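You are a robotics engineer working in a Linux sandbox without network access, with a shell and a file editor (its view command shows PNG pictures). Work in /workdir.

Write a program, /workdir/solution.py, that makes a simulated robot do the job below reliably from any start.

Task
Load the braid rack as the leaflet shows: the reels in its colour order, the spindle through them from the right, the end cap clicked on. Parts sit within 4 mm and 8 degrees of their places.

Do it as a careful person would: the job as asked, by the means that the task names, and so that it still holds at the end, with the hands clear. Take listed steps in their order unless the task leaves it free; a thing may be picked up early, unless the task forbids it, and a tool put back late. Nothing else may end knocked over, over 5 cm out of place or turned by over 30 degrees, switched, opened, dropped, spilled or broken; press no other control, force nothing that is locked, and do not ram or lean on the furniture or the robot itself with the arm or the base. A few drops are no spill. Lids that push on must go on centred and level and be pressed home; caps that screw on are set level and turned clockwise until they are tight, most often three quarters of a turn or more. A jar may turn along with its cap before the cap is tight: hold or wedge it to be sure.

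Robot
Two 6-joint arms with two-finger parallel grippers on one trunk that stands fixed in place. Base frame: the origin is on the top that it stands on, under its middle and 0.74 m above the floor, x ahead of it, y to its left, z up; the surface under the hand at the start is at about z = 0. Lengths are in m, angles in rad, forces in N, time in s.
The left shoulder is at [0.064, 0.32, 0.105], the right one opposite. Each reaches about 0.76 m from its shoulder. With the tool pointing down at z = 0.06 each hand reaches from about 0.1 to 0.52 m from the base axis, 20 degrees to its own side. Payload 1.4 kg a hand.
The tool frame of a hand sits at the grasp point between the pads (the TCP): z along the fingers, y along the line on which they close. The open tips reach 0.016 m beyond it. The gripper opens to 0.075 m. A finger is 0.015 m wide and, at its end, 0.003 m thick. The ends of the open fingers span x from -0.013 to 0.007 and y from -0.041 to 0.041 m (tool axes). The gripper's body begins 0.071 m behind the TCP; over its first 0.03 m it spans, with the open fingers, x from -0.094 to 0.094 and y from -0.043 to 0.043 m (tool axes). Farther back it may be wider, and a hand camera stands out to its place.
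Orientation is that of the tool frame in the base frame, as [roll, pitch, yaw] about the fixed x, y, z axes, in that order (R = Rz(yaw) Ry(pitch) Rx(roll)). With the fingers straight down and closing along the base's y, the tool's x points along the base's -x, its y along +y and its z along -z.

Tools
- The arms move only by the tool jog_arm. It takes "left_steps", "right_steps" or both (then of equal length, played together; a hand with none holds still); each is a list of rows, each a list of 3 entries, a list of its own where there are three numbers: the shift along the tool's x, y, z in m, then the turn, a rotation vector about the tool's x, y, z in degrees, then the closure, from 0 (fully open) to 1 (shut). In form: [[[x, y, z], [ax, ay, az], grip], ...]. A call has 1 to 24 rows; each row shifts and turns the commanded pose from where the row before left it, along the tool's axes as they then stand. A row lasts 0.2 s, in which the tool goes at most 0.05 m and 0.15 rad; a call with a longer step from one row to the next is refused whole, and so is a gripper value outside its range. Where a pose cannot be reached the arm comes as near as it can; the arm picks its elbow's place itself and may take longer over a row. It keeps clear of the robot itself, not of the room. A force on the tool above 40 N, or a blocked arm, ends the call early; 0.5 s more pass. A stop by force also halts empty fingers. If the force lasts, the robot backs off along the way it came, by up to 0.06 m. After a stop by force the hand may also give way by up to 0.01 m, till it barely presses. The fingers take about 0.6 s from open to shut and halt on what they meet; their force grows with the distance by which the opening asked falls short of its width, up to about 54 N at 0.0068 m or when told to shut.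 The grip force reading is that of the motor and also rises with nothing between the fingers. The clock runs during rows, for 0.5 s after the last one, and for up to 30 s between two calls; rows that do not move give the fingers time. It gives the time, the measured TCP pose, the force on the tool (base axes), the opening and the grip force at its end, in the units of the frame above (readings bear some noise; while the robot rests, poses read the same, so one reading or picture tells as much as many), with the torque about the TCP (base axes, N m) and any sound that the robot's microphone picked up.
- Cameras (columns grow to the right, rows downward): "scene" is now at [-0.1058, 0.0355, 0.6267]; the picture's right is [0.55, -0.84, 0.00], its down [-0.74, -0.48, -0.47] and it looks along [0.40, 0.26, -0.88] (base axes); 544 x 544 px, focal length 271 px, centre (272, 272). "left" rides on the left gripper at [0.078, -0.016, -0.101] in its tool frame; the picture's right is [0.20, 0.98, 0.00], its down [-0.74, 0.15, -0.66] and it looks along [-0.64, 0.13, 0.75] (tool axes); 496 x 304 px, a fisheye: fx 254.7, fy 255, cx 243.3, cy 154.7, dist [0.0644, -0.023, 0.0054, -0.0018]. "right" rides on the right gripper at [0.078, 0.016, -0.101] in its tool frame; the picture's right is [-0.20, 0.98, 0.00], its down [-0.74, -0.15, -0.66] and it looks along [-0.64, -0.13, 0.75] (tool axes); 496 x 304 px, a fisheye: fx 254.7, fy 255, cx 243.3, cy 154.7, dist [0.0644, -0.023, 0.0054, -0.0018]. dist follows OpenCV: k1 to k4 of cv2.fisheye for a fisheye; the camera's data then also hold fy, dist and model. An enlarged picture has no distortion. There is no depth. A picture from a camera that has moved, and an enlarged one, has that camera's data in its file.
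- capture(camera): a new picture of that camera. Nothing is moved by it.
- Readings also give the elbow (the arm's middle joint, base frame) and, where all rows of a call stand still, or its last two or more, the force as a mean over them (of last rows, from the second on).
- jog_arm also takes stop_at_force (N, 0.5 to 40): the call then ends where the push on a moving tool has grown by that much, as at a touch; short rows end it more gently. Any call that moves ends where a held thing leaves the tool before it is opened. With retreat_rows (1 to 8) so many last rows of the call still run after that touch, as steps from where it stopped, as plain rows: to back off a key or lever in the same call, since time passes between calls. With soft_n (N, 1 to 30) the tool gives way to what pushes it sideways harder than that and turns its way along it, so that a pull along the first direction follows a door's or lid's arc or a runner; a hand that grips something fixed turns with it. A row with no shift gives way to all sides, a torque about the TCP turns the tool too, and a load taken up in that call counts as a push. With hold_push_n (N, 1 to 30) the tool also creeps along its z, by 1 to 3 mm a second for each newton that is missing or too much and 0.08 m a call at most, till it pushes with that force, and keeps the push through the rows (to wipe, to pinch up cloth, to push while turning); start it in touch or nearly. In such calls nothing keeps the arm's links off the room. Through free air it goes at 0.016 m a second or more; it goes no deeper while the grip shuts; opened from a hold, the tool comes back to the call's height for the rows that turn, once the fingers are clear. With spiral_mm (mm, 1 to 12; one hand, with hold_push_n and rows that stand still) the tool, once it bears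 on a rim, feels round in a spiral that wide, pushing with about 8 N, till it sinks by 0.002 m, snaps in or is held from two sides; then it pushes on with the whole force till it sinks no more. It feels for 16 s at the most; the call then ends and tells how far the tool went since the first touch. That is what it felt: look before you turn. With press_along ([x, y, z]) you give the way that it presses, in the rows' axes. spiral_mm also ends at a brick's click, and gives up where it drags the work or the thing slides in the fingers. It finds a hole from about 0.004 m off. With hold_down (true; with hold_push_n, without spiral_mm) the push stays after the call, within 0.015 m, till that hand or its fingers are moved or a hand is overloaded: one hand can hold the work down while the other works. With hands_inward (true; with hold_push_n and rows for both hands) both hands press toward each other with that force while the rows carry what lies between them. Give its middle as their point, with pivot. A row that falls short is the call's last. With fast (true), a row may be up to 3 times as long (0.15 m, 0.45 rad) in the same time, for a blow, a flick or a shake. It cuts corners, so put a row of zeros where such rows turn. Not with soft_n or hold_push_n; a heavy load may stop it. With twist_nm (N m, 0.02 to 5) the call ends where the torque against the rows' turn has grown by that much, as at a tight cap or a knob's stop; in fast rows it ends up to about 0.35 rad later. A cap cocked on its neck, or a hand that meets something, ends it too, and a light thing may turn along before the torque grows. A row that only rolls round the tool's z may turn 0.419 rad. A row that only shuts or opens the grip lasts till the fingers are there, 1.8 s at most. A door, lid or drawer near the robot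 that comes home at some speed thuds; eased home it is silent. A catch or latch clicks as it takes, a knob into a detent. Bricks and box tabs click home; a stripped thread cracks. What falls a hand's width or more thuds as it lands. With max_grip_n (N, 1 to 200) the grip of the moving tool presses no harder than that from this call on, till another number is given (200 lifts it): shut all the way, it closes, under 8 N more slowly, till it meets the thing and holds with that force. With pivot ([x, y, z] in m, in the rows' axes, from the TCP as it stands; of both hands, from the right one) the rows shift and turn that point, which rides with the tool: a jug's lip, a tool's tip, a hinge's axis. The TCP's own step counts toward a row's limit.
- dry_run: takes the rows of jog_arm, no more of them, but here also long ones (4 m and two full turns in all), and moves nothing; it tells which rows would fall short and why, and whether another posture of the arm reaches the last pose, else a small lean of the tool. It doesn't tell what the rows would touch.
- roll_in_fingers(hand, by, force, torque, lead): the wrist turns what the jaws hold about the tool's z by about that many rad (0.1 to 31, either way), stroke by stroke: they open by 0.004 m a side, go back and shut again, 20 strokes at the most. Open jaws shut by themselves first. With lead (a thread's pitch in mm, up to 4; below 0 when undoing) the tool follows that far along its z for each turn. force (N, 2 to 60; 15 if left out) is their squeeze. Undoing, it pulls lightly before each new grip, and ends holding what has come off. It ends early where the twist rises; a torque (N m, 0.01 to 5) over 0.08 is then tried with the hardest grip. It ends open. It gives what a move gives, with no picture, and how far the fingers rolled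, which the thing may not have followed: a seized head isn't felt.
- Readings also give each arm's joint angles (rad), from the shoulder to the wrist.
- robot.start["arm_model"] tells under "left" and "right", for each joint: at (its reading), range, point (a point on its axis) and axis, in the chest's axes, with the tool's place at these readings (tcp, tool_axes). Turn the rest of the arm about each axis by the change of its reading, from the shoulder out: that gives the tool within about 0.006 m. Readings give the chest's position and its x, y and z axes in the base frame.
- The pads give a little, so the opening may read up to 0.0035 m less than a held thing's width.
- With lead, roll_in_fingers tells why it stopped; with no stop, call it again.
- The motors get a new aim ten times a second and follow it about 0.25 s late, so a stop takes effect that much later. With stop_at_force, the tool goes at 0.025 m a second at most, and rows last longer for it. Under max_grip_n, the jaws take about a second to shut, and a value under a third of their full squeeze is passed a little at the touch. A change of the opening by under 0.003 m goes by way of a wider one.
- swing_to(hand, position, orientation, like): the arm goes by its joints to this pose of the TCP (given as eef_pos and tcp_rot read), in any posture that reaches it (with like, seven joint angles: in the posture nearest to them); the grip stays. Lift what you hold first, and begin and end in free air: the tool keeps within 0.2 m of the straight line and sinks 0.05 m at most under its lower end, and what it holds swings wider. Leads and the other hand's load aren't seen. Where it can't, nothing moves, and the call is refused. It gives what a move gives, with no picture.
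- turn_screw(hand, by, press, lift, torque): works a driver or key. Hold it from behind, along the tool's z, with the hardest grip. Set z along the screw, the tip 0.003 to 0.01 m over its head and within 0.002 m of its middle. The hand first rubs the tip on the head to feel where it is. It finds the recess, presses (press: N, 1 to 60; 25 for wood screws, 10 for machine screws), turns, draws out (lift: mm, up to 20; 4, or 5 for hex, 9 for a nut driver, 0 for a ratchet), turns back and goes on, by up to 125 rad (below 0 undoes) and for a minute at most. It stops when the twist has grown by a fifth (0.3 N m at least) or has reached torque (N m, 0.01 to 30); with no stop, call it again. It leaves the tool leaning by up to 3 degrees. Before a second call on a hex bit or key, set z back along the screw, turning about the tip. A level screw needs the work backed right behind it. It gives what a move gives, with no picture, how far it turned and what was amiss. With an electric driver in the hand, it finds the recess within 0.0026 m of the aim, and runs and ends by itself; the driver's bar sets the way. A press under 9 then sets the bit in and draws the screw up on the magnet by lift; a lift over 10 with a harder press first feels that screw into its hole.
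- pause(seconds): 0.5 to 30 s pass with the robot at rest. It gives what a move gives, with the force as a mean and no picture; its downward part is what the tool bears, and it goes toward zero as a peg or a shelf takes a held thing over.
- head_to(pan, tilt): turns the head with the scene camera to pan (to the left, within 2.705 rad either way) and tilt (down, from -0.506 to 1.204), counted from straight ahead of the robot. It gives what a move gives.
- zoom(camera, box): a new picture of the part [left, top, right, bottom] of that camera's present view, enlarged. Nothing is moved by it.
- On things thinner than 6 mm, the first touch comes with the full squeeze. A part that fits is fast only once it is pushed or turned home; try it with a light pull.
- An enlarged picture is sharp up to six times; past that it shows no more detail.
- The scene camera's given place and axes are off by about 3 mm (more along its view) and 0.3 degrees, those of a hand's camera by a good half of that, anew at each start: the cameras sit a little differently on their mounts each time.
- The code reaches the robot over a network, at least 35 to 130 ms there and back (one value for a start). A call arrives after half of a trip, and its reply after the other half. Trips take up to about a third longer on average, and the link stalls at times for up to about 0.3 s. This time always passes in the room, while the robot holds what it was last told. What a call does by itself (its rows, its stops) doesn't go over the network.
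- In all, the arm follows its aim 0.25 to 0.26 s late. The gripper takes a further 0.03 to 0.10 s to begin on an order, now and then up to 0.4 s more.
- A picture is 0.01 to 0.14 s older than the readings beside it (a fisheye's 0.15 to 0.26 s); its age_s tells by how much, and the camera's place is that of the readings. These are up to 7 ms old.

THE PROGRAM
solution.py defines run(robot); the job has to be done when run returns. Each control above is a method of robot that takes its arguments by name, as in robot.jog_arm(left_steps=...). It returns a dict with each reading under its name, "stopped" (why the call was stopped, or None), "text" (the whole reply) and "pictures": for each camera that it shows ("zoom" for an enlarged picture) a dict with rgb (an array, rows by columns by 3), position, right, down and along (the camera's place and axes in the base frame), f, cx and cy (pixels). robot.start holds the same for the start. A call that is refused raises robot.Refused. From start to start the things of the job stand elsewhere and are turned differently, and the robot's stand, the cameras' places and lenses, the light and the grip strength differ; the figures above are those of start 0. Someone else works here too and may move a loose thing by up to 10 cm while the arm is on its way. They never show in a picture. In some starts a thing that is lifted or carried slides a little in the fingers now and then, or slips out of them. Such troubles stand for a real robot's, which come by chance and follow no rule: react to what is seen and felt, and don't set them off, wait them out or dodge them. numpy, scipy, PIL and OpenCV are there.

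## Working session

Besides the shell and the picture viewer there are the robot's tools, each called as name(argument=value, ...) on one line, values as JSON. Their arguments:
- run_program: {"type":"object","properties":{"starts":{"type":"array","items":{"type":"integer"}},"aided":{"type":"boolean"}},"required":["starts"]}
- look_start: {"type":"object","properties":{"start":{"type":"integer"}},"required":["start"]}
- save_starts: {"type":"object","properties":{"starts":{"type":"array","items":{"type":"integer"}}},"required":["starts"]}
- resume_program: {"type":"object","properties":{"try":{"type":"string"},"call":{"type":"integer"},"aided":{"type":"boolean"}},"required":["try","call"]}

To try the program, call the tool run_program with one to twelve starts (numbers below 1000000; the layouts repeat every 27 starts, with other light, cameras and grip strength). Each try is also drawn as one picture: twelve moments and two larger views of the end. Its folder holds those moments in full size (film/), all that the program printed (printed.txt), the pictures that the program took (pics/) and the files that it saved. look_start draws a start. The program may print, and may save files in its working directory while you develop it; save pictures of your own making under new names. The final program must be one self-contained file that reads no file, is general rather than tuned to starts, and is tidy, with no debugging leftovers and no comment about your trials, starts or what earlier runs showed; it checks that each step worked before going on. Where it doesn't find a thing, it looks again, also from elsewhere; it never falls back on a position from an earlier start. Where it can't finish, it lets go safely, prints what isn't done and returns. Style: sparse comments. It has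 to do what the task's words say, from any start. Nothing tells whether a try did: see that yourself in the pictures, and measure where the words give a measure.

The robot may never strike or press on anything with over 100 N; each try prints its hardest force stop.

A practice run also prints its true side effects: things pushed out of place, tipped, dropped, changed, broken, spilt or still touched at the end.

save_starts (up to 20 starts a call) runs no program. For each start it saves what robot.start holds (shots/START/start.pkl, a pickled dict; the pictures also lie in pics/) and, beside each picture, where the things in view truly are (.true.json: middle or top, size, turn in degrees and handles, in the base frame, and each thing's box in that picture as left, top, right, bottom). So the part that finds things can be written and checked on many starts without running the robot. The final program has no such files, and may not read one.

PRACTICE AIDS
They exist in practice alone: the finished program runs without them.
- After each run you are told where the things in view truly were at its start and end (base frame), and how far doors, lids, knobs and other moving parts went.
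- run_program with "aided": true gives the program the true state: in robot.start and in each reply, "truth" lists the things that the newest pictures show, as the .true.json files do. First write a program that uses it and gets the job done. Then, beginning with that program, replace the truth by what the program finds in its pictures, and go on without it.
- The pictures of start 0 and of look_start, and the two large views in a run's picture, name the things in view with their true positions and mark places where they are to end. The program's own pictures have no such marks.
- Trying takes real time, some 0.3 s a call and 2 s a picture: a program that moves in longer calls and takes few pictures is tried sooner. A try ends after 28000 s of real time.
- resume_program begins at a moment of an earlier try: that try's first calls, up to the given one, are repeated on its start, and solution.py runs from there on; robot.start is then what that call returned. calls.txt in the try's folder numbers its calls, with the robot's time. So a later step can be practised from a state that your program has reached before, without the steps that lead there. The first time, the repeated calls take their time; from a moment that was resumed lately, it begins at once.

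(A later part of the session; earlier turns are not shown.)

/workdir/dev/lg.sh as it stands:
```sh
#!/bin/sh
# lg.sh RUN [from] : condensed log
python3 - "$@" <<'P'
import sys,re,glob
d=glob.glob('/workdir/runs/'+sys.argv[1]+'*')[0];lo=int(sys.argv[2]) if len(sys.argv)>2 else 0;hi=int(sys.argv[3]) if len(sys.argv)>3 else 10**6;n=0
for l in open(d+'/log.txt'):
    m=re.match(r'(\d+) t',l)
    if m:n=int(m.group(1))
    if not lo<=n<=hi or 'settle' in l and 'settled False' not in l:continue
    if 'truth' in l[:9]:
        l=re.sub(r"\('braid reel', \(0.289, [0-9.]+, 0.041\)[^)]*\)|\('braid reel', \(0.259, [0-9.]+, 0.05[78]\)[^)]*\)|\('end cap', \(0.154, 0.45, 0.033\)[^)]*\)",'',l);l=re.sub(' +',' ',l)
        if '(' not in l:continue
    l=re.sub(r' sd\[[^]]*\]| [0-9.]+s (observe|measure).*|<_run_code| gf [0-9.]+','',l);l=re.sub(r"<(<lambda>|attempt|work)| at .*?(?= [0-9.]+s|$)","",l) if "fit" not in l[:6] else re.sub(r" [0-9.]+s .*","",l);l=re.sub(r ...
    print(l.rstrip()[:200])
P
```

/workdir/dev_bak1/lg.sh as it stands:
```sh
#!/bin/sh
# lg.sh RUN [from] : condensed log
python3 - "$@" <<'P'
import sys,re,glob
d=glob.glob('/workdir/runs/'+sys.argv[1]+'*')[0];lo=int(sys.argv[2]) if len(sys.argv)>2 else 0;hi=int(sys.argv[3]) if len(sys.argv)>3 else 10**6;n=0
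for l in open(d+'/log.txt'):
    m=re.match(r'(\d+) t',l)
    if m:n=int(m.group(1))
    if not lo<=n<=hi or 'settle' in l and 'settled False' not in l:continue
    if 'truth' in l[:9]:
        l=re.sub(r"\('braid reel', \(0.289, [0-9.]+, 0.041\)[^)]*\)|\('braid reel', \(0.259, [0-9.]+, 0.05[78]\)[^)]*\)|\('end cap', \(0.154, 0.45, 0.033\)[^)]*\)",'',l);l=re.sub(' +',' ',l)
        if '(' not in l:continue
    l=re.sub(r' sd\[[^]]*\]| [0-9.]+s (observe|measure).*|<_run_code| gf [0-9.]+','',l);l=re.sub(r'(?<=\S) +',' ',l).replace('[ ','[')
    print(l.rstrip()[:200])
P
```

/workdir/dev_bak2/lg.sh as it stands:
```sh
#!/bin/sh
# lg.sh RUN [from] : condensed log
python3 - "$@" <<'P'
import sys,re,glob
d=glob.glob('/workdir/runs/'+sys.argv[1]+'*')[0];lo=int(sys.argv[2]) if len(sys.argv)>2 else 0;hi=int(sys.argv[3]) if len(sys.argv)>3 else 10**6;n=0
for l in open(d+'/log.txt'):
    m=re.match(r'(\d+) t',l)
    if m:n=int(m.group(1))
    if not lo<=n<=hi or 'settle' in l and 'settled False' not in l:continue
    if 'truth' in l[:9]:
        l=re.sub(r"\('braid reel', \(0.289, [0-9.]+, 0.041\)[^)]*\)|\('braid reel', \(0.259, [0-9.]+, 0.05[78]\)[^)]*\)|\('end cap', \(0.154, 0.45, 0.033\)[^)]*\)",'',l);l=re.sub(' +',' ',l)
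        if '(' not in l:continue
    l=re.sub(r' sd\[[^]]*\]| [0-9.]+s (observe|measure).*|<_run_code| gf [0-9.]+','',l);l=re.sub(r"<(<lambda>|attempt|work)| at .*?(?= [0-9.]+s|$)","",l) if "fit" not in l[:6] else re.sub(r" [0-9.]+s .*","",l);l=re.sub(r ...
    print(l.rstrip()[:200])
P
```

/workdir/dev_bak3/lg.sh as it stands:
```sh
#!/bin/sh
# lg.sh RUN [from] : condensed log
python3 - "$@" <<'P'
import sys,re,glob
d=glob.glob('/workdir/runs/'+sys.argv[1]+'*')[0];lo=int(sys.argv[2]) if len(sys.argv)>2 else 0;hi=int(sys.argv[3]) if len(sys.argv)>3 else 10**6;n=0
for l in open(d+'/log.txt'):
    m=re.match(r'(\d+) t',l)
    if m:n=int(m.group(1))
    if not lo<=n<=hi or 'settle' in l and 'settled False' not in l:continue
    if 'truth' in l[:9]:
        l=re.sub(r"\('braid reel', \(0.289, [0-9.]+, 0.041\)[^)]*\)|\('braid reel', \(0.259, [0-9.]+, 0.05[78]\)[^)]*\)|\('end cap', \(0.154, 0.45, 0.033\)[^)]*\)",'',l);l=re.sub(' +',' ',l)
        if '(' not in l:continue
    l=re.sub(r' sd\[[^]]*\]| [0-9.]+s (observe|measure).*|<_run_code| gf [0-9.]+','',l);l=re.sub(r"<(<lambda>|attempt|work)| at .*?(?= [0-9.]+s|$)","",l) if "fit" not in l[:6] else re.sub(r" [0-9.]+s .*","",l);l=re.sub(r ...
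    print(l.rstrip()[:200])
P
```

```bash
cd /workdir; n=$(grep "checkpoint cap" runs/029_start108/log.txt | awk '{print $NF}'); dev/lg.sh 029_start108 $((n-4)) 999 | grep -v "fit.* rack\|HOLD" | cut -c1-150
```

```text
4 t10.9 r travel<calibrate tcp[263.6 132.5 141.1] lag[0.3 3. -1.5][0.4 0. 0.7] F[-1.1 -0.3 0. ] gap 75.1
6 t18.7 r travel<calibrate tcp[261.8 54. 117.3] lag[1.6 2.5 2.6][1.2 -0.1 0.7] F[1.1 2. 0.5] gap 75.1
  fit005 other call8 share 0.89 sup 73 chi 4 d[-2. -3. 0.8 0.1 -0. 0. ] at [265.1 54.9 118.4] ax[89.3 -0.2]
10 t23.4 r travel<park tcp[264.8 -225.6 136.4] lag[-0.2 -3. 0.7][-0.8 -0.1 0.4] F[0.5 0.4 1.1] gap 75.1
12 t30.3 l travel<calibrate tcp[264.7 220.4 137.7] lag[-0.6 0.2 -1.4][0.3 0.1 0.7] F[0.8 0. 0.4] gap 75.0
14 t35.8 l travel<calibrate tcp[263.8 273.9 135.8] lag[-0.3 2.1 -1. ][0.9 -0. 0.1] F[-0.7 0.6 -1.5] gap 75.0
  fit008 other call16 share 0.91 sup 75 chi 2 d[0.6 -1.5 -1.7 -0. 0. 0.1] at [266.3 272. 137. ] ax[89.5 -1.9]
  fit009 reel call19 share 0.86 sup 128 chi 1 d[10.8 -2. 2.8 -0.1 -0.1 90.1] at [292. 475.2 44.2] ax[0.1 -0.1]
  fit010 reel call19 share 0.86 sup 128 chi 0 d[-0.2 -0.2 0.2 0. -0. 0. ] at [291.9 475. 44.4] ax[0.1 -0.1]
  fit011 reel call20 share 0.82 sup 108 chi 0 d[2.2 -0.5 3.9 -0.1 -0.1 90.1] at [291.5 419.8 45.2] ax[0.1 -0.1]
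  fit012 reel call20 share 0.82 sup 108 chi 0 d[-0.1 -0.1 0.1 0. 0. -0. ] at [291.4 419.7 45.3] ax[0.1 -0.1]
  fit013 reel call21 share 0.72 sup 107 chi 1 d[9.9 -2.6 3.2 -0. -0. 90.2] at [291.4 584.1 44.6] ax[0.2 -0. ]
  fit014 reel call21 share 0.72 sup 107 chi 0 d[-0.2 -0.2 0.2 0. 0. 0. ] at [291.3 583.9 44.8] ax[0.2 0. ]
  fit015 reel call22 share 0.85 sup 117 chi 1 d[6.3 -2.2 3. -0.1 -0.1 90. ] at [291.8 529.7 44.3] ax[0. -0.1]
  fit016 reel call22 share 0.85 sup 117 chi 0 d[-0.1 -0.2 0.2 -0. -0. 0. ] at [291.7 529.6 44.5] ax[0. -0.1]
  fit017 cap call23 share 0.20 sup 21 chi 0 d[0.6 0.9 0.3 -0. -0.1 180. ] at [62.9 -370.6 31.7] ax[90. -0.1]
  fit018 cap call23 share 0.20 sup 21 chi 0 d[-0. -0. -0. -0. -0. 0.] at [62.9 -370.6 31.7] ax[90. -0.1]
  fit019 cap call24 share 0.30 sup 33 chi 3 d[-9.9 -4.5 -8.4 0.9 0.2 26.3] at [177.5 -362.1 23. ] ax[-63.7 0.9]
  fit020 cap call24 share 0.30 sup 33 chi 0 d[-0.9 0.3 -0.6 0.2 0. 0.1] at [177.4 -361.2 22.3] ax[-63.6 1.1]
  fit021 cap call25 share 0.21 sup 10 chi 3 d[-9.2 -4.4 -7.1 0.1 -0. -11.9] at [297.6 -262.8 24.2] ax[-101.9 0.1]
  fit022 cap call25 share 0.21 sup 11 chi 3 d[-3.2 0.3 -0.8 0. 0. -0.8] at [298.5 -259.8 23.4] ax[-102.6 0.1]
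  fit023 cap call27 share 0.33 sup 16 chi 6 d[-5.6 -14.5 7.8 -0.2 -0. 14.4] at [249.5 327.6 39.1] ax[-75.6 -0.2]
  fit024 cap call27 share 0.29 sup 14 chi 0 d[-0.6 -0. 0.6 0. -0. -0.1] at [249.4 328.2 39.7] ax[-75.7 -0.2]
  fit025 cap call28 share 0.26 sup 28 chi 2 d[-5. -3.2 1.9 1.2 -2.2 -125.1] at [88.8 269. 33.3] ax[144.9 2. ]
  fit026 cap call28 share 0.27 sup 29 chi 1 d[0.4 0. 0.2 0.7 -0. -0. ] at [88.4 269.3 33.5] ax[144.9 2.7]
  fit027 cap call29 share 0.30 sup 24 chi 6 d[-7.8 -5.7 15.1 -0.4 -0.2 50.4] at [96.3 297.8 46.5] ax[-39.6 -0.4]
  fit028 cap call29 share 0.26 sup 20 chi 0 d[-0. 0. -0. -0.1 0. 0.1] at [96.3 297.8 46.4] ax[-39.5 -0.5]
30 t93.5 l travel<survey tcp[291.7 450.4 136.9] lag[0.5 -0.4 -1.2][-0.5 -0.6 -0.6] F[-2.2 -0.8 -1.1] gap 75.0
  fit029 reel call31 share 0.85 sup 124 chi 0 d[2.8 -0.8 1.1 0.2 -0.2 0.2] at [294.7 474.2 45.5] ax[0.3 0.2]
  fit030 cap call33 share 0.78 sup 87 chi 0 d[-1.8 -2.5 1.1 0.2 0.2 91. ] at [155.5 449.8 32.4] ax[1. 0.2]
  fit031 cap call33 share 0.73 sup 82 chi 0 d[0.3 -0.1 0.4 -0.1 -0. 0.1] at [155.8 449.6 32.8] ax[1. 0.1]
34 t103.0 l travel<survey tcp[294.8 571.5 136.1] lag[-1. -0.9 -0.3][-0.8 -0.2 -0.5] F[-0.8 -2.8 -0.5] gap 75.0
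  fit032 reel call35 share 0.86 sup 125 chi 0 d[0.8 1.2 1.9 0.4 -0.2 0. ] at [292.1 585.2 46.7] ax[0.2 0.4]
  fit033 reel call37 share 0.78 sup 106 chi 2 d[12.3 2.9 4.7 0.5 0.5 91. ] at [290.9 639.7 46.1] ax[1. 0.6]
  fit034 reel call37 share 0.76 sup 104 chi 0 d[0. 0. -0.1 -0.2 0. -0.1] at [290.9 639.7 45.9] ax[0.8 0.4]
  PLAN cost 1.4 of 2398 in 0.6s grip [0. -3. 0.] z [0. 45.4 -89.1] x [0. -89.1 -45.4] [0, 0, 0, 0]
38 t113.6 l travel<go_over<pick<fetch tcp[288.7 461.9 120.6] lag[2.5 2.9 -1. ][1.1 -0.3 0.7] F[0.8 1.1 0.8] gap 75.0
  fit035 reel call39 share 0.84 sup 107 chi 0 d[0.3 1.6 -1.1 -0.1 0. 0.4] at [292.2 476.6 43.3] ax[0.6 -0.2]
  fit036 reel call39 share 0.82 sup 104 chi 0 d[-0. 0. -0.1 -0.1 0. -0.1] at [292.1 476.6 43.3] ax[0.5 -0.3]
40 t118.5 l move<pick<fetch<load_reel tcp[292. 464.6 76.6] lag[0.5 2.3 -1.4][0.7 -0.1 0.7] F[0.4 -0.8 0.2] gap 75.0 {'stop_at_force': 18}
  fit037 reel call42 share 0.77 sup 73 chi 0 d[0.4 -0.9 -0.5 -0.3 -0. -0.1] at [292.5 475.7 42.8] ax[0.3 -0.5]
43 t122.4 l move<pick<fetch<load_reel tcp[290.8 465.6 51.8] lag[1.6 1. -2.1][0. -0.3 0.3] F[-0.7 0.3 1. ] gap 75.0 {'stop_at_force': 18}
45 t126.0 l set_grip<pick<fetch<load_reel tcp[292.7 466.5 48.3] lag[1. 0.7 -0. ][-0.1 0. 0.4] F[1.4 0.2 2. ] gap 52.9 {'max_grip_n': 30}
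46 t127.8 l move<rise<go_over<fetch tcp[294.8 468.5 133.3] lag[-1.5 -1.3 1.3][-0.2 0.3 -0.1] F[0.3 0.3 -2. ] gap 52.6
47 t130.2 l travel<go_over<fetch<load_reel tcp[266.1 298.9 133.7] lag[-1.9 2. 0.5][0.9 -0.1 0.7] F[0.9 -1.4 -0.6] gap 52.6
  fit038 reel call48 share 0.68 sup 55 chi 7 d[0.3 -0.6 -7.7 -16.5 -0. 0.2] at [266.7 307.1 120.4] ax[-1.7 -18.3]
49 t134.2 l let_go tcp[267.4 298.4 134.6] lag[-1.7 1.9 0.6][0.7 -0.1 0.5] F[0.3 -0.4 -0.3] gap 52.6
50 t135.2 l move<rise<put_down<let_go tcp[270.2 298.8 144.4] lag[-2.3 -0.4 0.4][-0.3 0.3 -0.4] F[0.4 -0.4 -1.2] gap 52.6
  fit040 reel call51 share 0.84 sup 57 chi 0 d[0.2 1.4 -0.7 -3. -0. -0.5] at [271.7 308. 130.1] ax[-3.4 -21.3]
  PLAN cost 0.6 of 24 in 0.5s grip [263.2 34.3 48.4] z [-0.5 0.3 100. ] x [50.1 -86.5 0.5] [0, 0, 0]
52 t141.8 l travel<go_over<put_down<let_go tcp[250.7 24.2 136.9] lag[1.7 2.4 2. ][0.5 -0.9 0.1] F[0.6 -0.8 0.1] gap 52.6
  fit042 reel call53 share 0.87 sup 58 chi 0 d[0. 0.4 -0.2 -0. -0. -0.1] at [263.3 30.1 126.2] ax[-62.6 -1.7]
54 t145.2 l move<bring<put_down<let_go tcp[249.3 25.6 70.4] lag[2.2 -0.6 -0.7][-0.3 -1. 0.5] F[0.1 0.4 -0.2] gap 52.6
56 t147.2 l slide<put_down<let_go tcp[251. 25.7 66.8] lag[2.8 -0.8 -0.7][0.1 -0.9 0.3] F[0.8 -0.2 0.7] gap 52.6
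57 t148.2 l slide<put_down<let_go tcp[250.9 26. 63.9] lag[2.9 -1.2 -0.8][0.1 -0.9 0.3] F[0.3 0.7 0.1] gap 52.6
58 t149.2 l slide<put_down<let_go tcp[251.1 25.3 60.6] lag[2.8 -0.5 -0.6][0.2 -0.9 0.3] F[0.5 0. 0.5] gap 52.6
59 t150.2 l slide<put_down<let_go tcp[251.3 25.3 57.8] lag[2.6 -0.6 -0.8][0.2 -0.9 0.3] F[0.5 -0.3 0.2] gap 52.6
60 t151.2 l slide<put_down<let_go tcp[251.2 25.5 54.9] lag[2.5 -1.1 -0.9][0.2 -0.8 0.1] F[-0.4 0.8 0.3] gap 52.6
61 t152.2 l slide<put_down<let_go tcp[251.3 25.5 52.2] lag[2.4 -1.1 -1.2][0.2 -0.8 0.3] F[0. -0.6 -0.1] gap 52.6
62 t153.2 l slide<put_down<let_go tcp[251.7 25.6 50.9] lag[2.3 -1. -2.9][-0. -0.7 0.4] F[-2. -0.9 4.5] gap 52.6
63 t154.2 l slide<put_down<let_go tcp[252.2 25.5 50.5] lag[1.9 -0.7 -5.5][-0.3 -0.3 0.6] F[-3. -1.4 8.4] gap 52.6
64 t155.2 l slide<put_down<let_go tcp[252.8 25.5 51. ] lag[1.5 -1.2 -3.5][-0.4 -0.1 0.6] F[-2. -1.3 5.7] gap 52.6
65 t156.4 l set_grip<release<let_go tcp[253.2 26. 50.5] lag[0.5 -1.6 -3. ][-0.3 -0.1 0.5] F[-0.7 -0.1 -0.7] gap 74.8
66 t158.0 l move<rise<release<let_go tcp[254. 24.3 119. ] lag[-0.4 0.9 0. ][0.1 0. 0.1] F[-0.8 -0.8 -0.8] gap 74.8
  fit044 reel call67 share 0.80 sup 91 chi 0 d[-1.9 -1.3 1.1 -1.3 0. 0.3] at [263.3 33.3 42. ] ax[-59.8 -0.5]
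  fit045 reel call67 share 0.72 sup 83 chi 0 d[-0. 0. -0. 0. 0. 0.] at [263.3 33.3 42. ] ax[-59.7 -0.5]
  PLAN cost 1.4 of 2398 in 0.8s grip [0. -3. 0.] z [0. 45.4 -89.1] x [0. -89.1 -45.4] [0, 0, 0, 0]
68 t162.9 l travel<go_over<pick<fetch tcp[256.8 31.5 121.5] lag[-0.8 -1.7 -1.5][-0.3 0.7 -0.5] F[1.4 -2.8 0.8] gap 74.8
  fit046 reel call69 share 0.82 sup 114 chi 0 d[1.4 0.2 -0.7 -0. -0. 0.1] at [264.1 32.2 41.3] ax[-59.6 -0.6]
  fit047 reel call69 share 0.79 sup 110 chi 0 d[0.1 -0.3 0.4 0.1 -0. -0.1] at [263.9 32. 41.7] ax[-59.6 -0.4]
70 t168.7 l move<pick<fetch<load_reel tcp[256.9 28.5 76.5] lag[-0.6 -0.7 -2.8][-0.2 0.6 -0.5] F[-0.8 0.6 1. ] gap 74.8 {'stop_at_force': 18}
  fit048 reel call72 share 0.74 sup 98 chi 0 d[0.4 0.8 0. 0.4 0. 0.1] at [264.8 32.1 41.8] ax[-59.6 -0.1]
73 t172.6 l move<pick<fetch<load_reel tcp[254.6 28.8 50.6] lag[2.2 -1.5 -2. ][-0. -0.2 0.1] F[-0.8 0.1 0.6] gap 74.8 {'stop_at_force': 18}
75 t176.1 l set_grip<pick<fetch<load_reel tcp[256.3 25.6 48.1] lag[2. 0.6 -1. ][0.1 -0.3 0.3] F[0.4 0.3 1. ] gap 53.0 {'max_grip_n': 30}
76 t177.9 l move<rise<go_over<fetch tcp[256.5 24.3 134.8] lag[0.2 0.6 0.4][0.2 0.1 0.1] F[-0.2 1.1 -1.9] gap 53.0
77 t180.5 l travel<go_over<fetch<load_reel tcp[265.5 299.6 134.8] lag[-0.7 -0.5 0.4][-0.5 0.2 0.8] F[0.1 0. 0. ] gap 53.0
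  fit049 reel call78 share 0.91 sup 97 chi 2 d[1.5 -0.1 -3.5 -5.3 -0. -0.1] at [266.5 310. 124.9] ax[-2.6 -5.8]
79 t185.0 l move<bring<load_reel tcp[262.6 296.3 121.5] lag[0.9 1.8 -0.6][1. 0. 0.6] F[0.4 0.7 0.4] gap 53.0
   settled False [-0.1 0.7 1.4] [-0.9 -0.8 0. ]
  fit051 reel call81 share 0.90 sup 97 chi 0 d[0. 0.1 -0.1 0. -0. 0.1] at [264.1 309.6 110.9] ax[-0.3 -0.9]
82 t188.9 l slide<load_reel tcp[263.1 300. 113.5] lag[1.4 1.2 -1. ][0.8 -0.3 0.3] F[0.4 -0.1 0.2] gap 53.0
83 t190.1 l slide<load_reel tcp[263.2 299.7 105.6] lag[1.7 1. -1.3][0.7 -0.4 0.5] F[0. 0.8 1.2] gap 53.0
  fit053 reel call84 share 0.91 sup 97 chi 0 d[0. -0. 0. -0.1 0. -0.1] at [263.4 311. 96.8] ax[-0.3 -0.2]
85 t193.4 l slide<load_reel tcp[263. 299.7 98.4] lag[2.3 0.8 -2.1][0.6 -0.4 0.6] F[0.6 0.6 -0.3] gap 53.0
86 t194.8 l slide<load_reel tcp[263.9 299.5 90.2] lag[1.8 0.8 -1.9][0.6 -0.4 0.7] F[-0.9 0.4 0.3] gap 53.0
87 t195.8 l slide<load_reel tcp[263.9 299.5 85.3] lag[2. 0.7 -2. ][0.5 -0.5 0.4] F[-0.6 0.6 1.1] gap 53.0
  fit055 reel call88 share 0.91 sup 98 chi 0 d[0. -0. -0. 0.1 0. -0.1] at [264. 310.8 76.4] ax[0.1 0.1]
89 t198.8 l move<bring<load_reel tcp[263.7 302.6 87.6] lag[0.5 0.4 -0.9][-0.1 0.2 -0.4] F[0.6 -0.4 -1.1] gap 53.0
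  fit057 reel call92 share 0.91 sup 97 chi 0 d[0. -0.1 0. 0. -0. -0. ] at [263.7 314.7 78.1] ax[0.1 -0.2]
93 t203.9 l slide<load_reel tcp[263.4 303.5 83.2] lag[1. 0.4 -1.4][0.2 0. 0. ] F[0.3 -1.2 0.6] gap 53.0
94 t204.9 l slide<load_reel tcp[265. 303.4 79.5] lag[-0.4 0.6 -1.1][0.5 0. -0.1] F[-0.3 -0.2 1.1] gap 53.0
  fit059 reel call95 share 0.88 sup 90 chi 0 d[-0. 0.2 -0. 0.1 0. -0.1] at [265.1 314.7 70.6] ax[-0.1 -0.3]
96 t207.7 l slide<load_reel tcp[262.9 302.3 75.6] lag[1.2 1.4 -0.8][0.5 -0.3 0.2] F[-0.6 -1. 0.5] gap 53.0
97 t208.7 l slide<load_reel tcp[263.5 302.6 72.5] lag[0.9 1. -1.1][0.7 -0.3 0.3] F[0.1 -0.3 0.7] gap 53.0
98 t209.8 l slide<load_reel tcp[262.8 302.5 68.8] lag[1.4 1.1 -1. ][0.8 -0.5 0.3] F[-0.2 -0.6 0.8] gap 53.0
  fit061 reel call99 share 0.75 sup 69 chi 0 d[-0. 0. -0.1 -0.1 0. -0.1] at [263. 313.9 59.7] ax[-0.4 -0.5]
100 t212.7 l slide<load_reel tcp[263.6 302.4 67.2] lag[0.8 1.1 -2.5][0.6 -0.5 0.5] F[0.6 -1.7 7.2] gap 53.0
101 t213.9 l set_grip<release<confirm<load_reel tcp[263.6 302.5 65.4] lag[0.8 0.7 -0.8][0.4 -0.3 0.2] F[-0.2 -0.3 1.1] gap 75.0
102 t215.3 l move<rise<release<confirm tcp[266.7 301.7 118.2] lag[-2.2 0.5 1.5][0. 0.3 -0.1] F[-0.6 0.8 -1.4] gap 75.0
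  fit064 reel call103 share 0.77 sup 91 chi 0 d[0.2 -0. 1. -1.1 0. 0.5] at [264.1 314.1 58.4] ax[0.6 -1.3]
  PLAN cost 0.2 of 2398 in 0.2s grip [0. 0. 0.] z [0. 30.9 -95.1] x [0. -95.1 -30.9] [0, 0, 0, 0]
104 t221.2 l travel<go_over<pick<fetch tcp[286.6 634.9 121.6] lag[3.5 -1. -1.8][-0.1 -0.1 -0.8] F[-2.2 -2. -0.9] gap 75.0
  fit065 reel call105 share 0.77 sup 110 chi 0 d[3.1 3.7 -0.4 0.5 0. -0.4] at [294. 643.4 45.5] ax[0.5 1. ]
  fit066 reel call105 share 0.76 sup 108 chi 0 d[-0. 0.2 -0.4 -0.3 -0. -0.1] at [293.9 643.6 45.1] ax[0.3 0.7]
106 t226.6 l move<pick<fetch<load_reel tcp[291.2 639.5 80.5] lag[2. -0.7 -2.7][-0.1 -0.2 -0.7] F[-0.9 -1.1 0.8] gap 75.0 {'stop_at_force': 18}
  fit067 reel call108 share 0.71 sup 89 chi 0 d[0.1 -0.2 0.1 -0. -0. 0.4] at [294. 643.5 45.2] ax[0.8 0.6]
109 t230.7 l move<pick<fetch<load_reel tcp[293.3 638.2 55.7] lag[1. -0.2 -2.8][0.3 -0. 0.3] F[-0.3 0.2 0.5] gap 75.0 {'stop_at_force': 18}
114 t236.7 l set_grip<pick<fetch<load_reel tcp[293.9 638.8 52.8] lag[-1.2 -1.3 -1. ][0.1 0.2 0.4] F[2. 0. 1.9] gap 52.9 {'max_grip_n': 30}
115 t238.5 l move<rise<go_over<fetch tcp[294.6 640.1 137.8] lag[-1.4 -1. -1.2][-0.4 0.3 0.2] F[-1.2 -2. -1.3] gap 52.9
116 t242.5 l travel<go_over<fetch<load_reel tcp[263.3 275.6 136.3] lag[0.4 0.9 0.3][0.4 -0. 0.3] F[-0.6 0.7 -0.2] gap 52.7
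  fit068 reel call117 share 0.80 sup 99 chi 1 d[-0.1 1.3 -4. -3. -0. -0.1] at [263.9 281.3 124.5] ax[-1. -4.2]
118 t246.8 l move<bring<load_reel tcp[261. 273.5 124.5] lag[2.8 1.1 -0.7][0.7 -0.2 0.4] F[-0.2 0.1 -0.3] gap 52.7
  fit070 reel call120 share 0.82 sup 101 chi 0 d[-0.1 0. -0.1 -0.3 0. -0. ] at [262.7 281.4 112.2] ax[-0.2 -0.6]
121 t250.9 l slide<load_reel tcp[263.8 274.2 116.8] lag[1.9 1.1 -1.8][0.6 -0.3 0.5] F[0.1 0.2 0.8] gap 52.7
122 t252.1 l slide<load_reel tcp[264.2 274.3 109. ] lag[1.7 1. -2. ][0.7 -0.4 0.4] F[0.8 0.4 0. ] gap 52.7
  fit072 reel call123 share 0.84 sup 104 chi 0 d[-0. 0.1 -0.1 -0.1 0. 0. ] at [264.3 280.9 97.6] ax[0.2 -0.4]
124 t255.2 l slide<load_reel tcp[263.9 274.2 100.6] lag[2.3 1.1 -1.6][0.8 -0.6 0.4] F[-0.2 0.3 0.1] gap 52.7
125 t256.4 l slide<load_reel tcp[265.6 273.6 93. ] lag[0.8 1.6 -2. ][0.8 -0.6 0.3] F[0.1 0.5 -0.1] gap 52.7
126 t257.4 l slide<load_reel tcp[264.6 274.3 87.5] lag[1.4 1.1 -1.6][0.6 -0.5 0.3] F[0.4 -0.4 0.1] gap 52.7
  fit074 reel call127 share 0.81 sup 100 chi 0 d[-0. 0. -0.1 -0.1 0. 0.1] at [264.7 281.1 76. ] ax[0.2 -0.1]
128 t260.1 l move<bring<load_reel tcp[264.9 275.8 88.8] lag[-0.1 0.4 0.7][-0.1 0.1 -0.3] F[0.3 -0.1 -0.9] gap 52.7
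  fit076 reel call132 share 0.82 sup 101 chi 0 d[0. -0. 0. 0. -0. -0.1] at [263.8 283.1 78.7] ax[-0.2 -0.1]
133 t266.1 l slide<load_reel tcp[261.1 277. 87.8] lag[0.3 -1.5 -1.4][-0.3 -0. 0.2] F[0.3 0.3 0.2] gap 52.7
134 t267.1 l slide<load_reel tcp[262. 276.6 84.8] lag[0.4 -1.3 -1.8][-0.3 0.1 0.4] F[0.6 -0.1 -0.2] gap 52.7
  fit078 reel call135 share 0.80 sup 99 chi 0 d[-0. 0.1 -0. -0. 0. 0. ] at [262.2 283.4 73.3] ax[-0.4 -0.1]
136 t269.6 l slide<load_reel tcp[262.1 276.9 82.1] lag[1.2 -1.1 -2.5][-0.1 -0.1 0.5] F[0.3 -0.3 0.4] gap 52.7
137 t270.7 l slide<load_reel tcp[263.4 276.5 78.2] lag[0.5 -1.3 -2. ][-0. -0.1 0.6] F[0. -1. 0.1] gap 52.3
138 t271.6 l slide<load_reel tcp[263.5 276.8 74.5] lag[0.6 -1.6 -1.9][-0. -0.2 0.6] F[0. -0.2 0. ] gap 52.3
  fit080 reel call139 share 0.71 sup 74 chi 2 d[0.3 -0.7 -1.2 -0.1 -0. -0.2] at [263.9 282.8 61.8] ax[-0.3 -0.2]
140 t274.4 l slide<load_reel tcp[263.2 275.3 71.8] lag[0.2 -1.1 -2.8][-0.3 -0. 0.7] F[1.5 -0.8 11.8] gap 52.3
141 t275.9 l set_grip<release<confirm<load_reel tcp[262.9 275.9 69.5] lag[0.7 -1.3 -0.5][-0.2 0. 0.6] F[0.1 0.4 0.8] gap 74.5
142 t277.3 l move<rise<release<confirm tcp[263.7 275.6 120. ] lag[0.1 -0.6 0.2][-0.1 0.2 -0.1] F[-0.3 0.7 -0.5] gap 74.5
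  fit083 reel call143 share 0.72 sup 89 chi 1 d[0.1 -0.5 1.9 0.1 0. 0.1] at [264.1 282.6 59.4] ax[0.2 -0. ]
  PLAN cost 0.5 of 2398 in 0.6s grip [0. -1. 0.] z [0. 30.9 -95.1] x [0. -95.1 -30.9] [0, 0, 0, 0]
144 t282.2 l travel<go_over<pick<fetch tcp[287.9 414.1 119.7] lag[2.2 0.2 -0.1][-0.4 -0.5 -0.7] F[-2.1 -0.5 -1.3] gap 74.5
< truncated lines 136-213 >
...187.4 115. ] lag[1.4 0.4 -1.6][0.3 -0.3 0.5] F[0.3 0.5 0.3] gap 52.9
235 t414.1 l slide<load_reel tcp[263.9 187.1 106.7] lag[1.8 0.7 -1.3][0.3 -0.3 0.5] F[0.3 0.5 0.5] gap 52.9
  fit129 reel call236 share 0.69 sup 82 chi 0 d[0. -0.1 0.2 0.2 -0. 0. ] at [264.1 190.9 97.5] ax[0.2 0. ]
237 t416.8 l slide<load_reel tcp[264. 188.1 99.6] lag[2.2 0.2 -1.9][0.2 -0.3 0.2] F[0.4 0.7 0.7] gap 52.9
238 t417.9 l slide<load_reel tcp[265.6 188.1 90.7] lag[0.8 0.1 -1.1][-0. -0.3 -0.1] F[-0.9 0.6 0.6] gap 52.9
239 t418.9 l slide<load_reel tcp[265.4 189.8 85.1] lag[0.9 -1.3 -0.4][-0.1 -0.3 -0.3] F[1.5 -1. 3.1] gap 52.9
  fit131 reel call240 share 0.69 sup 71 chi 0 d[0. -0.2 0.2 0.1 -0. -0.1] at [265.6 193.4 76.1] ax[0.9 0.3]
241 t421.4 l move<bring<load_reel tcp[265.1 186.6 86.3] lag[-0.7 -0.3 0.9][-0.2 0.1 0.1] F[0.3 0.3 -0.6] gap 52.9
   settled False [0.8 -0. 0.4] [0.4 0.1 -0.1]
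  fit133 reel call247 share 0.65 sup 63 chi 0 d[-0. -0.1 0.1 -0.1 -0. -0.1] at [263.4 189.6 77.9] ax[-0.1 -0.1]
248 t429.2 l slide<load_reel tcp[261.7 186.6 83.6] lag[0.7 -1.7 -0. ][-0.4 -0.1 0.3] F[0.5 -1.1 0.7] gap 52.9
249 t430.2 l slide<load_reel tcp[261.6 186.2 80.4] lag[1.5 -1.8 -0.3][-0.4 -0.2 0.3] F[1. -0.7 0.6] gap 52.9
  fit135 reel call250 share 0.66 sup 58 chi 0 d[-0. -0.1 0. 0. -0. -0. ] at [261.8 189.6 71.5] ax[-0.2 -0.1]
251 t432.6 l slide<load_reel tcp[263.9 185.5 77.4] lag[0.4 -0.9 -0.6][-0.2 -0.2 0.6] F[0.8 0.5 0.6] gap 52.9
252 t433.6 l slide<load_reel tcp[263.8 186. 74.1] lag[0.6 -1.4 -0.7][-0.1 -0.1 0.7] F[-0.8 -0.1 0.8] gap 52.9
253 t434.5 l slide<load_reel tcp[263.5 186.2 70.2] lag[1. -1.7 -0.3][-0.1 -0.2 0.9] F[0.1 0.3 -0.2] gap 52.9
  fit137 reel call254 share 0.76 sup 52 chi 0 d[0.2 -0. 0.1 0.1 -0. 0. ] at [264. 189.6 61.3] ax[-0.2 -0.1]
255 t437.4 l slide<load_reel tcp[263.5 185. 68.2] lag[0.2 -0.9 -1.8][-0. -0.1 0.6] F[0.4 0.4 6.4] gap 52.9
256 t438.6 l set_grip<release<confirm<load_reel tcp[262.4 185.4 66.9] lag[1.4 -1.3 -0.6][-0.2 -0.1 0.6] F[-0.2 0.4 0.8] gap 74.6
257 t440.0 l move<rise<release<confirm tcp[263.9 185. 117.5] lag[-0.6 -0. 1.8][0.1 0.3 0.1] F[-0.6 0.2 -1.4] gap 74.6
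  fit140 reel call258 share 0.86 sup 66 chi 1 d[-0.3 -0.4 1.5 0.2 0. -0.1] at [263.9 189.8 59.1] ax[-0. 0.1]
259 t444.5 l travel<park tcp[264.7 502.7 134.9] lag[-0.7 -2.8 1.4][-0.8 -0.2 -0.7] F[-1.2 -2. -0.9] gap 74.6
  fit141 spindle call261 share 0.68 sup 110 chi 1 d[-1.9 -1.3 1.6 0.6 0. -1.6] at [160.5 26.6 35.9] ax[0.4 0.6]
  fit142 spindle call261 share 0.68 sup 110 chi 0 d[-0.1 0. 0.1 -0. -0. -0. ] at [160.5 26.6 36. ] ax[0.4 0.5]
  PLAN cost 0.0 of 674 in 0.0s grip [0. -99. 0.] z [0. 46.9 -88.3] x [0. -88.3 -46.9] [0, 0, 0, 0]
262 t451.2 r travel<go_over<pick<fetch tcp[162.7 -83.4 120.6] lag[0. 3.2 -1.2][1.2 0.3 -0.5] F[0.6 1. 0.9] gap 46.4
  fit143 spindle call263 share 0.70 sup 119 chi 0 d[0.1 2.5 1.7 -0.7 -0. -0.4] at [160.6 29.1 37.8] ax[-0. -0.2]
  fit144 spindle call263 share 0.70 sup 119 chi 0 d[-0. -0. 0. -0. -0. -0.] at [160.6 29.1 37.8] ax[-0. -0.2]
264 t455.9 r move<pick<fetch<thread_spindle tcp[160.5 -79.5 70.5] lag[0.1 3.2 -0.6][0.4 0.2 -0.2] F[0.4 0. 0.3] gap 46.4 {'stop_at_force': 18}
  fit145 spindle call267 share 0.68 sup 112 chi 3 d[-2.4 -1.5 -1.2 -0.4 -0. 0.5] at [158.2 27.6 36.5] ax[0.5 -0.6]
268 t460.6 r move<pick<fetch<thread_spindle tcp[159.1 -80.1 45.4] lag[-0.5 2.5 -1. ][0.4 -0.3 0.5] F[0.2 0.2 1.3] gap 46.4 {'stop_at_force': 18}
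271 t463.8 r set_grip<pick<fetch<thread_spindle tcp[158.5 -77.7 44.1] lag[0. 2.1 -0.4][0.4 -0.4 0.5] F[0.6 0.5 1.8] gap 23.0 {'max_grip_n': 200}
272 t465.4 r move<rise<go_over<fetch tcp[157.8 -78.6 118.9] lag[1. 1.6 2.2][0.1 -0.1 -0.3] F[0.4 -0.8 -2.3] gap 23.0
273 t466.8 r travel<go_over<fetch<thread_spindle tcp[264.8 -73.1 120.9] lag[-1.4 1.3 -0.2][0.8 0.3 0.9] F[-1.1 -1. -1.3] gap 23.0
  fit146 spindle call274 share 0.64 sup 56 chi 0 d[0.3 0.5 -0.2 -0. 0. -0.4] at [267.1 32.5 112.6] ax[-1.1 -1. ]
275 t471.1 r move<bring<approach<thread_spindle tcp[261.5 -74.2 65.1] lag[2.1 4.4 0.5][1. -0.2 0.6] F[0.6 0.1 0.1] gap 23.0
  fit148 spindle call278 share 0.67 sup 59 chi 0 d[0.1 0.2 -0.2 -0.1 0. -0.1] at [264.6 37.6 58.8] ax[0. -0.5]
279 t476.1 r slide<approach<thread_spindle tcp[263. -58.8 64.7] lag[3.1 3.1 2.1][1.1 -0.3 -0.1] F[-1.5 -1.2 -1.7] gap 23.0
  fit150 spindle call280 share 0.68 sup 59 chi 0 d[0. -0. -0. -0. -0. 0.] at [260.7 47.1 58. ] ax[1.4 -0.1]
  fit153 spindle call281 share 0.74 sup 82 chi 0 d[0.1 -0. 0.2 0.1 0. -0.1] at [261.3 46.4 58.8] ax[1.2 0.1]
282 t480.6 r nudge<approach<thread_spindle tcp[266.1 -58.7 65.6] lag[2.5 2.7 1.8][0.9 -0.2 -0. ] F[-1.3 -0.7 -1. ] gap 23.0
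283 t481.6 r nudge<approach<thread_spindle tcp[266.1 -58.6 65.6] lag[2.9 2.6 1.4][0.9 -0.2 -0.1] F[-1.8 -0.9 -0.6] gap 23.0
  fit154 spindle call284 share 0.69 sup 60 chi 0 d[-0.2 -0. -0.1 -0. 0. 0.1] at [264.7 47.3 59.4] ax[0.9 0.2]
  fit157 spindle call285 share 0.72 sup 79 chi 0 d[0. -0. 0.4 0. -0. 0. ] at [263.7 47.2 59.3] ax[1. 0.2]
286 t486.0 r nudge<approach<thread_spindle tcp[267. -58.4 65.2] lag[2.5 2.4 1.1][0.9 -0.1 -0. ] F[-1.3 -1.3 -0.7] gap 23.0
  fit158 spindle call287 share 0.68 sup 59 chi 0 d[-0. -0. -0.5 -0.1 0. 0. ] at [265.9 47.5 58.8] ax[0.8 0.1]
  fit161 spindle call288 share 0.75 sup 81 chi 0 d[0. -0.2 0.3 0. -0. -0. ] at [265.6 47.3 59.1] ax[0.8 0.1]
289 t490.1 r slide<thread_spindle tcp[267.2 -54. 65.6] lag[2.6 2.7 0.8][0.9 -0.3 -0.1] F[-0.6 -1.5 -1.3] gap 23.0
290 t491.1 r slide<thread_spindle tcp[266.4 -48.9 65.8] lag[3. 3.2 0.8][0.8 -0.4 -0.3] F[-0.5 -1.2 -0.2] gap 23.0
291 t492.1 r slide<thread_spindle tcp[266. -44.4 65.7] lag[3.1 4. 1. ][1. -0.5 -0.2] F[-0.4 -1.3 -2.1] gap 23.0
292 t493.1 r slide<thread_spindle tcp[265.4 -40.8 65.3] lag[3.7 3.2 1.4][1. -0.5 -0.2] F[-0.6 -1.4 -1.3] gap 23.0
293 t494.2 r slide<thread_spindle tcp[265.6 -30. 66.3] lag[3.3 2.6 0.6][0.8 -0.7 -0.4] F[-1.4 -0.7 -1.1] gap 23.0
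294 t495.4 r slide<thread_spindle tcp[265.1 -19.5 65.3] lag[3.4 2.2 1.4][0.4 -0.8 -0.6] F[-1.1 -1.3 -0.5] gap 23.0
  fit162 spindle call295 share 0.71 sup 60 chi 0 d[-0.2 -0.1 -0.1 0. 0. 0.1] at [264. 86.2 59.8] ax[0.8 0.5]
296 t498.1 r slide<thread_spindle tcp[265.1 -11.9 64.8] lag[3.6 3.2 1.6][0.5 -0.8 -0.4] F[-1.2 -1.5 -0.7] gap 23.0
297 t499.3 r slide<thread_spindle tcp[265.9 -0.2 65.7] lag[2.5 1.7 1.1][0.3 -0.6 -0.5] F[-0.9 -2.1 -1. ] gap 23.0
298 t500.5 r slide<thread_spindle tcp[265.6 9. 65.7] lag[2.2 2.6 1.2][0.3 -0.6 -0.6] F[-1.9 -1. -1.7] gap 23.0
  fit164 spindle call299 share 0.67 sup 52 chi 0 d[-0.1 -0.1 0.2 0.1 -0. 0.1] at [265.3 114.6 59.6] ax[0.3 0.1]
300 t503.3 r slide<thread_spindle tcp[265.7 18.7 65.6] lag[1.6 2.7 1.1][0.2 -0.6 -0.7] F[-1. -1.5 -0.1] gap 23.0
301 t504.5 r slide<thread_spindle tcp[265. 28.6 65.2] lag[1.9 2.9 1.6][0.1 -0.5 -0.6] F[-0.8 -2.2 -1.6] gap 23.0
302 t505.8 r slide<thread_spindle tcp[265.3 39.1 66.3] lag[1.5 2.6 0.6][-0.2 -0.2 -0.7] F[-1.2 -2. -1.8] gap 23.0
  fit166 spindle call303 share 0.68 sup 48 chi 0 d[-0. -0.1 0. -0. 0. -0. ] at [265.3 144.6 60.5] ax[0.2 0.2]
304 t508.8 r slide<thread_spindle tcp[265.6 51.2 65.2] lag[1.3 0.7 1.1][-0.1 -0.4 -0.5] F[-1.2 -1.7 0. ] gap 23.0
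305 t510.0 r slide<thread_spindle tcp[266.2 61.8 66.1] lag[0.3 0.3 0.4][-0. -0.2 -0.6] F[-1.2 -1.9 -1.9] gap 23.0
306 t511.2 r slide<thread_spindle tcp[265.2 72.5 65.3] lag[0.5 -0.4 1.1][-0.1 0.1 -0.6] F[0. -0.8 -0.9] gap 23.0
  fit168 spindle call307 share 0.65 sup 41 chi 0 d[-0.4 -0.1 -0. -0. 0. 0.2] at [265. 178. 58.9] ax[0.3 -0. ]
308 t514.0 r slide<thread_spindle tcp[265.5 81.4 65.6] lag[-0.1 0. 0.7][0.1 -0.1 -0.6] F[-1.2 -2.7 -1.4] gap 23.0
309 t515.3 r slide<thread_spindle tcp[265.1 91.3 65.7] lag[-0.1 0.3 0.6][0.1 -0.2 -0.5] F[-0.3 -2. -0.3] gap 23.0
310 t516.5 r slide<thread_spindle tcp[264.3 101.5 65.7] lag[0.6 0.1 0.5][-0. -0.3 -0.6] F[-0.7 -1.9 -2.3] gap 23.0
  fit170 spindle call311 share 0.53 sup 30 chi 0 d[-0.1 -0.3 -0.1 -0.1 -0. 0. ] at [264.2 206.6 59.3] ax[0.2 -0.1]
  fit171 spindle call311 share 0.53 sup 31 chi 0 d[-0.1 -0.6 -0. -0.1 0. 0. ] at [264.2 206.4 59.3] ax[0.1 -0.2]
312 t521.6 r slide<thread_spindle tcp[263.9 109.8 65. ] lag[0.8 -0.2 0.8][0. -0.3 -0.6] F[-1. -2.8 -0.5] gap 23.0
313 t522.6 r slide<thread_spindle tcp[264.5 114. 66.1] lag[0.2 -0.4 -0.3][-0.1 -0.2 -0.6] F[-1.9 -2.5 -1.5] gap 23.0
314 t523.6 r slide<thread_spindle tcp[264.9 117.4 65.6] lag[-0.2 0.3 0.2][0. -0.3 -0.5] F[-0.3 -2.3 -1.2] gap 23.0
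315 t524.6 r slide<thread_spindle tcp[264.6 120.5 66. ] lag[0.1 1.2 -0.2][0. -0.3 -0.6] F[-1.3 -2.7 -0.3] gap 23.0
316 t525.6 r slide<thread_spindle tcp[264.2 123.9 65.7] lag[0.5 0.6 0. ][0. -0.2 -0.6] F[-1.2 -2.5 -0.5] gap 23.0
317 t526.8 r slide<thread_spindle tcp[265. 132.8 66.1] lag[-0.2 -1.2 -0.5][-0. -0.2 -0.6] F[-0.5 -2.7 -2.1] gap 23.0
318 t527.8 r slide<thread_spindle tcp[264.4 136.7 65.5] lag[0.2 0.4 -0.1][0.1 -0.2 -0.6] F[-1.8 -3.1 -1.5] gap 23.0
  fit173 spindle call319 share 0.57 sup 31 chi 0 d[-0.3 -0. -0.1 -0.1 -0. 0.1] at [264.1 241.6 58.9] ax[0.2 -0.3]
  fit174 spindle call319 share 0.57 sup 32 chi 0 d[-0.3 0.1 -0.1 -0. -0. 0.2] at [264. 241.7 58.9] ax[0.3 -0.3]
320 t533.0 r set_grip<release<confirm<thread_spindle tcp[264.2 137.1 64.6] lag[0. 0.2 -0.3][0.1 -0.2 -0.6] F[-0.9 -1.9 -0.5] gap 45.2
321 t534.4 r move<rise<release<confirm tcp[265. 139.9 120.2] lag[-1.6 -2.5 -0.2][-0.4 0.2 0. ] F[-0.5 -0.4 -0.2] gap 45.2
  fit177 spindle call322 share 0.67 sup 53 chi 0 d[-0.5 -1.1 -0.5 0.2 0. -0.2] at [263.5 241.1 58.5] ax[-0.1 0.1]
323 t540.3 r travel<park tcp[262.8 -229. 137.9] lag[0.3 -1.3 -0.6][-0.5 -0.1 0.8] F[0.8 0.2 0.8] gap 45.2
  PLAN cost 0.0 of 667 in 0.0s grip [0. 2. 3.5] z [0. -17.4 -98.5] x [0. -98.5 17.4] [0, 0, 0, 0]
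324 t542.0 l travel<go_over<pick<fetch tcp[156.7 452.1 118.2] lag[-0.9 -1.5 1. ][-0.1 -0.4 -0.4] F[0. 0.8 0. ] gap 45.8
  fit178 cap call325 share 0.74 sup 83 chi 0 d[0.8 2.7 -2.3 0.1 -0. -0.5] at [156.6 452.4 30.5] ax[0.5 0.3]
  fit179 cap call325 share 0.71 sup 78 chi 0 d[0.1 -0.3 1.1 -0.2 -0. -0.2] at [156.7 452.1 31.6] ax[0.4 0. ]
326 t547.4 l move<pick<fetch<fit_cap tcp[156.3 451.8 70.1] lag[0. 0.5 -0.5][0.3 -0.4 -0.3] F[0.5 -0.3 1.5] gap 45.8 {'stop_at_force': 18}
  fit180 cap call328 share 0.71 sup 78 chi 0 d[-0.1 -0.2 0.6 -0.3 -0. 0.1] at [156.5 451.8 32.2] ax[0.4 -0.2]
329 t551.1 l move<pick<fetch<fit_cap tcp[155.5 452.4 46. ] lag[1.1 0.6 -0.9][-0.1 -0.2 -0. ] F[-0.2 -0.4 0.6] gap 45.8 {'stop_at_force': 18}
331 t553.3 l set_grip<pick<fetch<fit_cap tcp[156.6 452.7 44.6] lag[0.8 0.7 -0.4][0.2 -0.3 -0.1] F[-0.9 -0.6 2.9] gap 22.7 {'max_grip_n': 200}
332 t555.1 l move<rise<go_over<fetch tcp[158. 454.8 123.5] lag[-1.4 -1.2 3. ][-0.1 0. 0.2] F[-0.5 -0.3 -0.7] gap 22.7
333 t557.0 l travel<go_over<fetch<fit_cap tcp[261.9 383.7 126.3] lag[1. 0.8 0.5][-0. -0.4 0.8] F[-1.4 -0.8 -1.4] gap 22.7
  fit181 cap call334 share 0.77 sup 66 chi 0 d[-0.1 0.9 -1.3 0.1 0. -0. ] at [261.8 383.7 112.6] ax[-1.1 -0.1]
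335 t560.6 r set_grip<back_up_spindle<fit_cap tcp[262.7 -229.8 137.9] lag[0.4 -0.5 -0.5][-0.4 -0.2 0.5] F[0.3 0.5 -0.1] gap 0.0
336 t561.6 r move<rise<go_over<back_up_spindle tcp[263.1 -230.4 154.9] lag[-0.2 0.2 0.3][-0.2 0.2 0.2] F[-0.2 -0.4 -1. ] gap 0.0
337 t564.5 r travel<go_over<back_up_spindle<fit_cap tcp[263.2 97.1 156.5] lag[2.5 3.4 -0.8][0.7 0.4 -0.3] F[-0.8 -0.6 0.6] gap 0.0
339 t567.3 r move<bring<back_up_spindle<fit_cap tcp[264.1 101.4 88.3] lag[-0.3 1.2 -0.8][0.4 0.4 -0.2] F[0.1 -1.1 0.5] gap 0.0
341 t569.8 r move<bring<back_up_spindle<fit_cap tcp[264.1 99.8 63. ] lag[0. 1.8 -1.1][0.3 0.2 0.1] F[-0.7 0.7 1.6] gap 0.0
344 t572.8 r slide<fit_cap tcp[265.3 106.6 62.8] lag[-0.3 2.1 -0.4][0.5 0.3 0.1] F[-1.1 -1.6 -0.6] gap 0.0
345 t573.8 r slide<fit_cap tcp[264.9 112.6 62.7] lag[0.1 1.1 -0.4][0.2 0.2 0.1] F[-1.2 -2.6 -0.5] gap 0.0
346 t574.8 r slide<fit_cap tcp[266.4 118.5 63.3] lag[-1.2 0.6 -0.9][-0.1 0.3 0. ] F[-2. -2.9 -0.6] gap 0.0
347 t575.8 r slide<fit_cap tcp[266.5 123.1 62.7] lag[-1.2 1.2 -0.2][0. 0.1 -0.1] F[-1.4 -2.3 -0.8] gap 0.0
348 t576.8 r slide<fit_cap tcp[264.1 124.4 61.8] lag[0.2 5.4 0.8][1.1 -0.3 0.1] F[-1. -5.5 1. ] gap 0.0
349 t577.8 r slide<fit_cap tcp[263.4 124.3 61.5] lag[0.9 10.5 1. ][2.3 -0.5 0.6] F[-1.5 -9.1 5.9] gap 0.0
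350 t578.8 r slide<fit_cap tcp[263.9 122.7 59.5] lag[-0.2 5. 2.7][1.6 -0.2 0.7] F[0.7 -0.9 3.7] gap 0.0
351 t580.4 l move<bring<approach<fit_cap tcp[263.8 383.2 72.7] lag[0.1 0.6 -1. ][0.1 0. 0.8] F[0.1 0.2 0.7] gap 22.7
  fit185 cap call353 share 0.76 sup 65 chi 0 d[-0.1 0.1 -0.3 0. 0. -0.1] at [263.5 383.8 57.4] ax[-0.4 -0.3]
354 t583.9 l slide<approach<fit_cap tcp[263.3 374. 69.5] lag[1.1 -0.5 1.2][0.2 -0.4 0.6] F[0.4 1.2 0.9] gap 22.7
  fit187 cap call355 share 0.73 sup 60 chi 0 d[-0.1 0.1 -0.2 0.1 0. -0. ] at [263. 374.2 55.3] ax[0.3 -0.1]
  fit190 cap call356 share 0.65 sup 32 chi 1 d[0.3 -0.4 1.2 -0. -0. -0. ] at [262.4 374.1 56.1] ax[0.4 -0.2]
357 t587.9 l nudge<approach<fit_cap tcp[263.1 373.7 71.2] lag[1.6 -0.2 1. ][0.1 -0.3 0.4] F[0.4 0.2 0.5] gap 22.7
  fit191 cap call358 share 0.73 sup 63 chi 0 d[-0.1 0.1 -0.6 0.1 0. -0. ] at [263. 373.9 57.6] ax[0.4 0.3]
  fit194 cap call359 share 0.70 sup 39 chi 1 d[0.3 -0.3 1.1 0.2 -0. -0. ] at [263.3 373.5 58.6] ax[0.5 0.4]
360 t591.6 l slide<fit_cap tcp[265. 368.9 71.9] lag[0. -0.6 0.4][-0.1 -0.3 0.4] F[-0.1 0.7 0.1] gap 22.7
361 t592.6 l slide<fit_cap tcp[265.1 365.4 71.6] lag[0.6 -2.7 1.1][-0.6 -0.1 0.6] F[0.3 2. 0.1] gap 22.7
362 t593.6 l slide<fit_cap tcp[264.3 360.5 71.4] lag[1.4 -2.6 1.3][-0.6 -0.3 0.7] F[-0.4 1.5 -0.7] gap 22.7
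363 t594.6 l slide<fit_cap tcp[264.9 356.5 71.4] lag[0.7 -2.9 1.3][-0.7 -0. 0.7] F[0.6 1.8 -0.4] gap 22.7
364 both l [260.9 347.1 71.4] [178.7 -11.2 -91. ] F[1.1 4.2 -0.3] r [261.1 122.5 58.2] [178.1 35.6 -92.4] F[0.2 -4.2 -1.2]
365 both l [261.1 346.5 71.7] [178.8 -11.4 -91.1] F[0.4 7.3 -0.2] r [261. 123.3 58.8] [178. 35.8 -92.4] F[0.1 -5.6 -0.8]
  !! 366 None ['heard: snap']
366 both l [260.5 345.3 71.6] [178.6 -11.7 -90.9] F[-0.5 9.4 -1.2] r [260.7 124.4 59.8] [178.1 35.9 -92.3] F[-0.5 -12.4 -2.7]
367 both l [259.5 347.7 71.6] [178.5 -11.3 -90.6] F[-0.9 1. 0.9] r [261.5 121.5 57.7] [178.1 35.5 -92.4] F[-0.5 -3.4 -2.6]
368 t601.6 r fit_cap tcp[264.4 110.8 59.3] lag[-0.4 1.6 2.9][1. -0.4 0.7] F[1.6 1.5 0.1] gap 0.0
369 t602.9 l set_grip<release<confirm<fit_cap tcp[265.4 354.6 71.6] lag[1.3 -1.1 1.2][-0.6 -0.1 0.6] F[0.2 0.3 0.6] gap 44.5
370 t604.3 l move<rise<release<confirm tcp[266.6 355.9 118. ] lag[-1.1 -1.3 1.9][0. 0.1 -0. ] F[0. -0.3 -0.8] gap 44.5
  fit196 cap call371 share 0.85 sup 37 chi 0 d[0.1 -0.4 -1.1 0. -0. 0.1] at [264.1 354.7 57.1] ax[0.2 -0.1]
372 t607.1 r move<rise<park<finish tcp[266.1 113. 117.8] lag[-1.3 -1.6 2.1][-0.2 0.1 -0. ] F[0.1 -0.8 -1.1] gap 0.0
373 t610.4 r travel<park<finish tcp[263.9 -226.6 136.9] lag[-0.1 -2.6 0.4][-0.8 -0.1 0.7] F[0.9 0.9 1.8] gap 0.0
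374 t611.4 l let_go<finish tcp[266.2 355.9 119. ] lag[-0.7 -1. 1.4][0. 0. -0.] F[1. 0. 0.] gap 44.5
375 t613.0 l travel<park<finish tcp[267.7 498.7 136.3] lag[-3.3 0.3 -0.6][0. 0.5 -0.5] F[-1.2 -2.5 -1. ] gap 44.5
```

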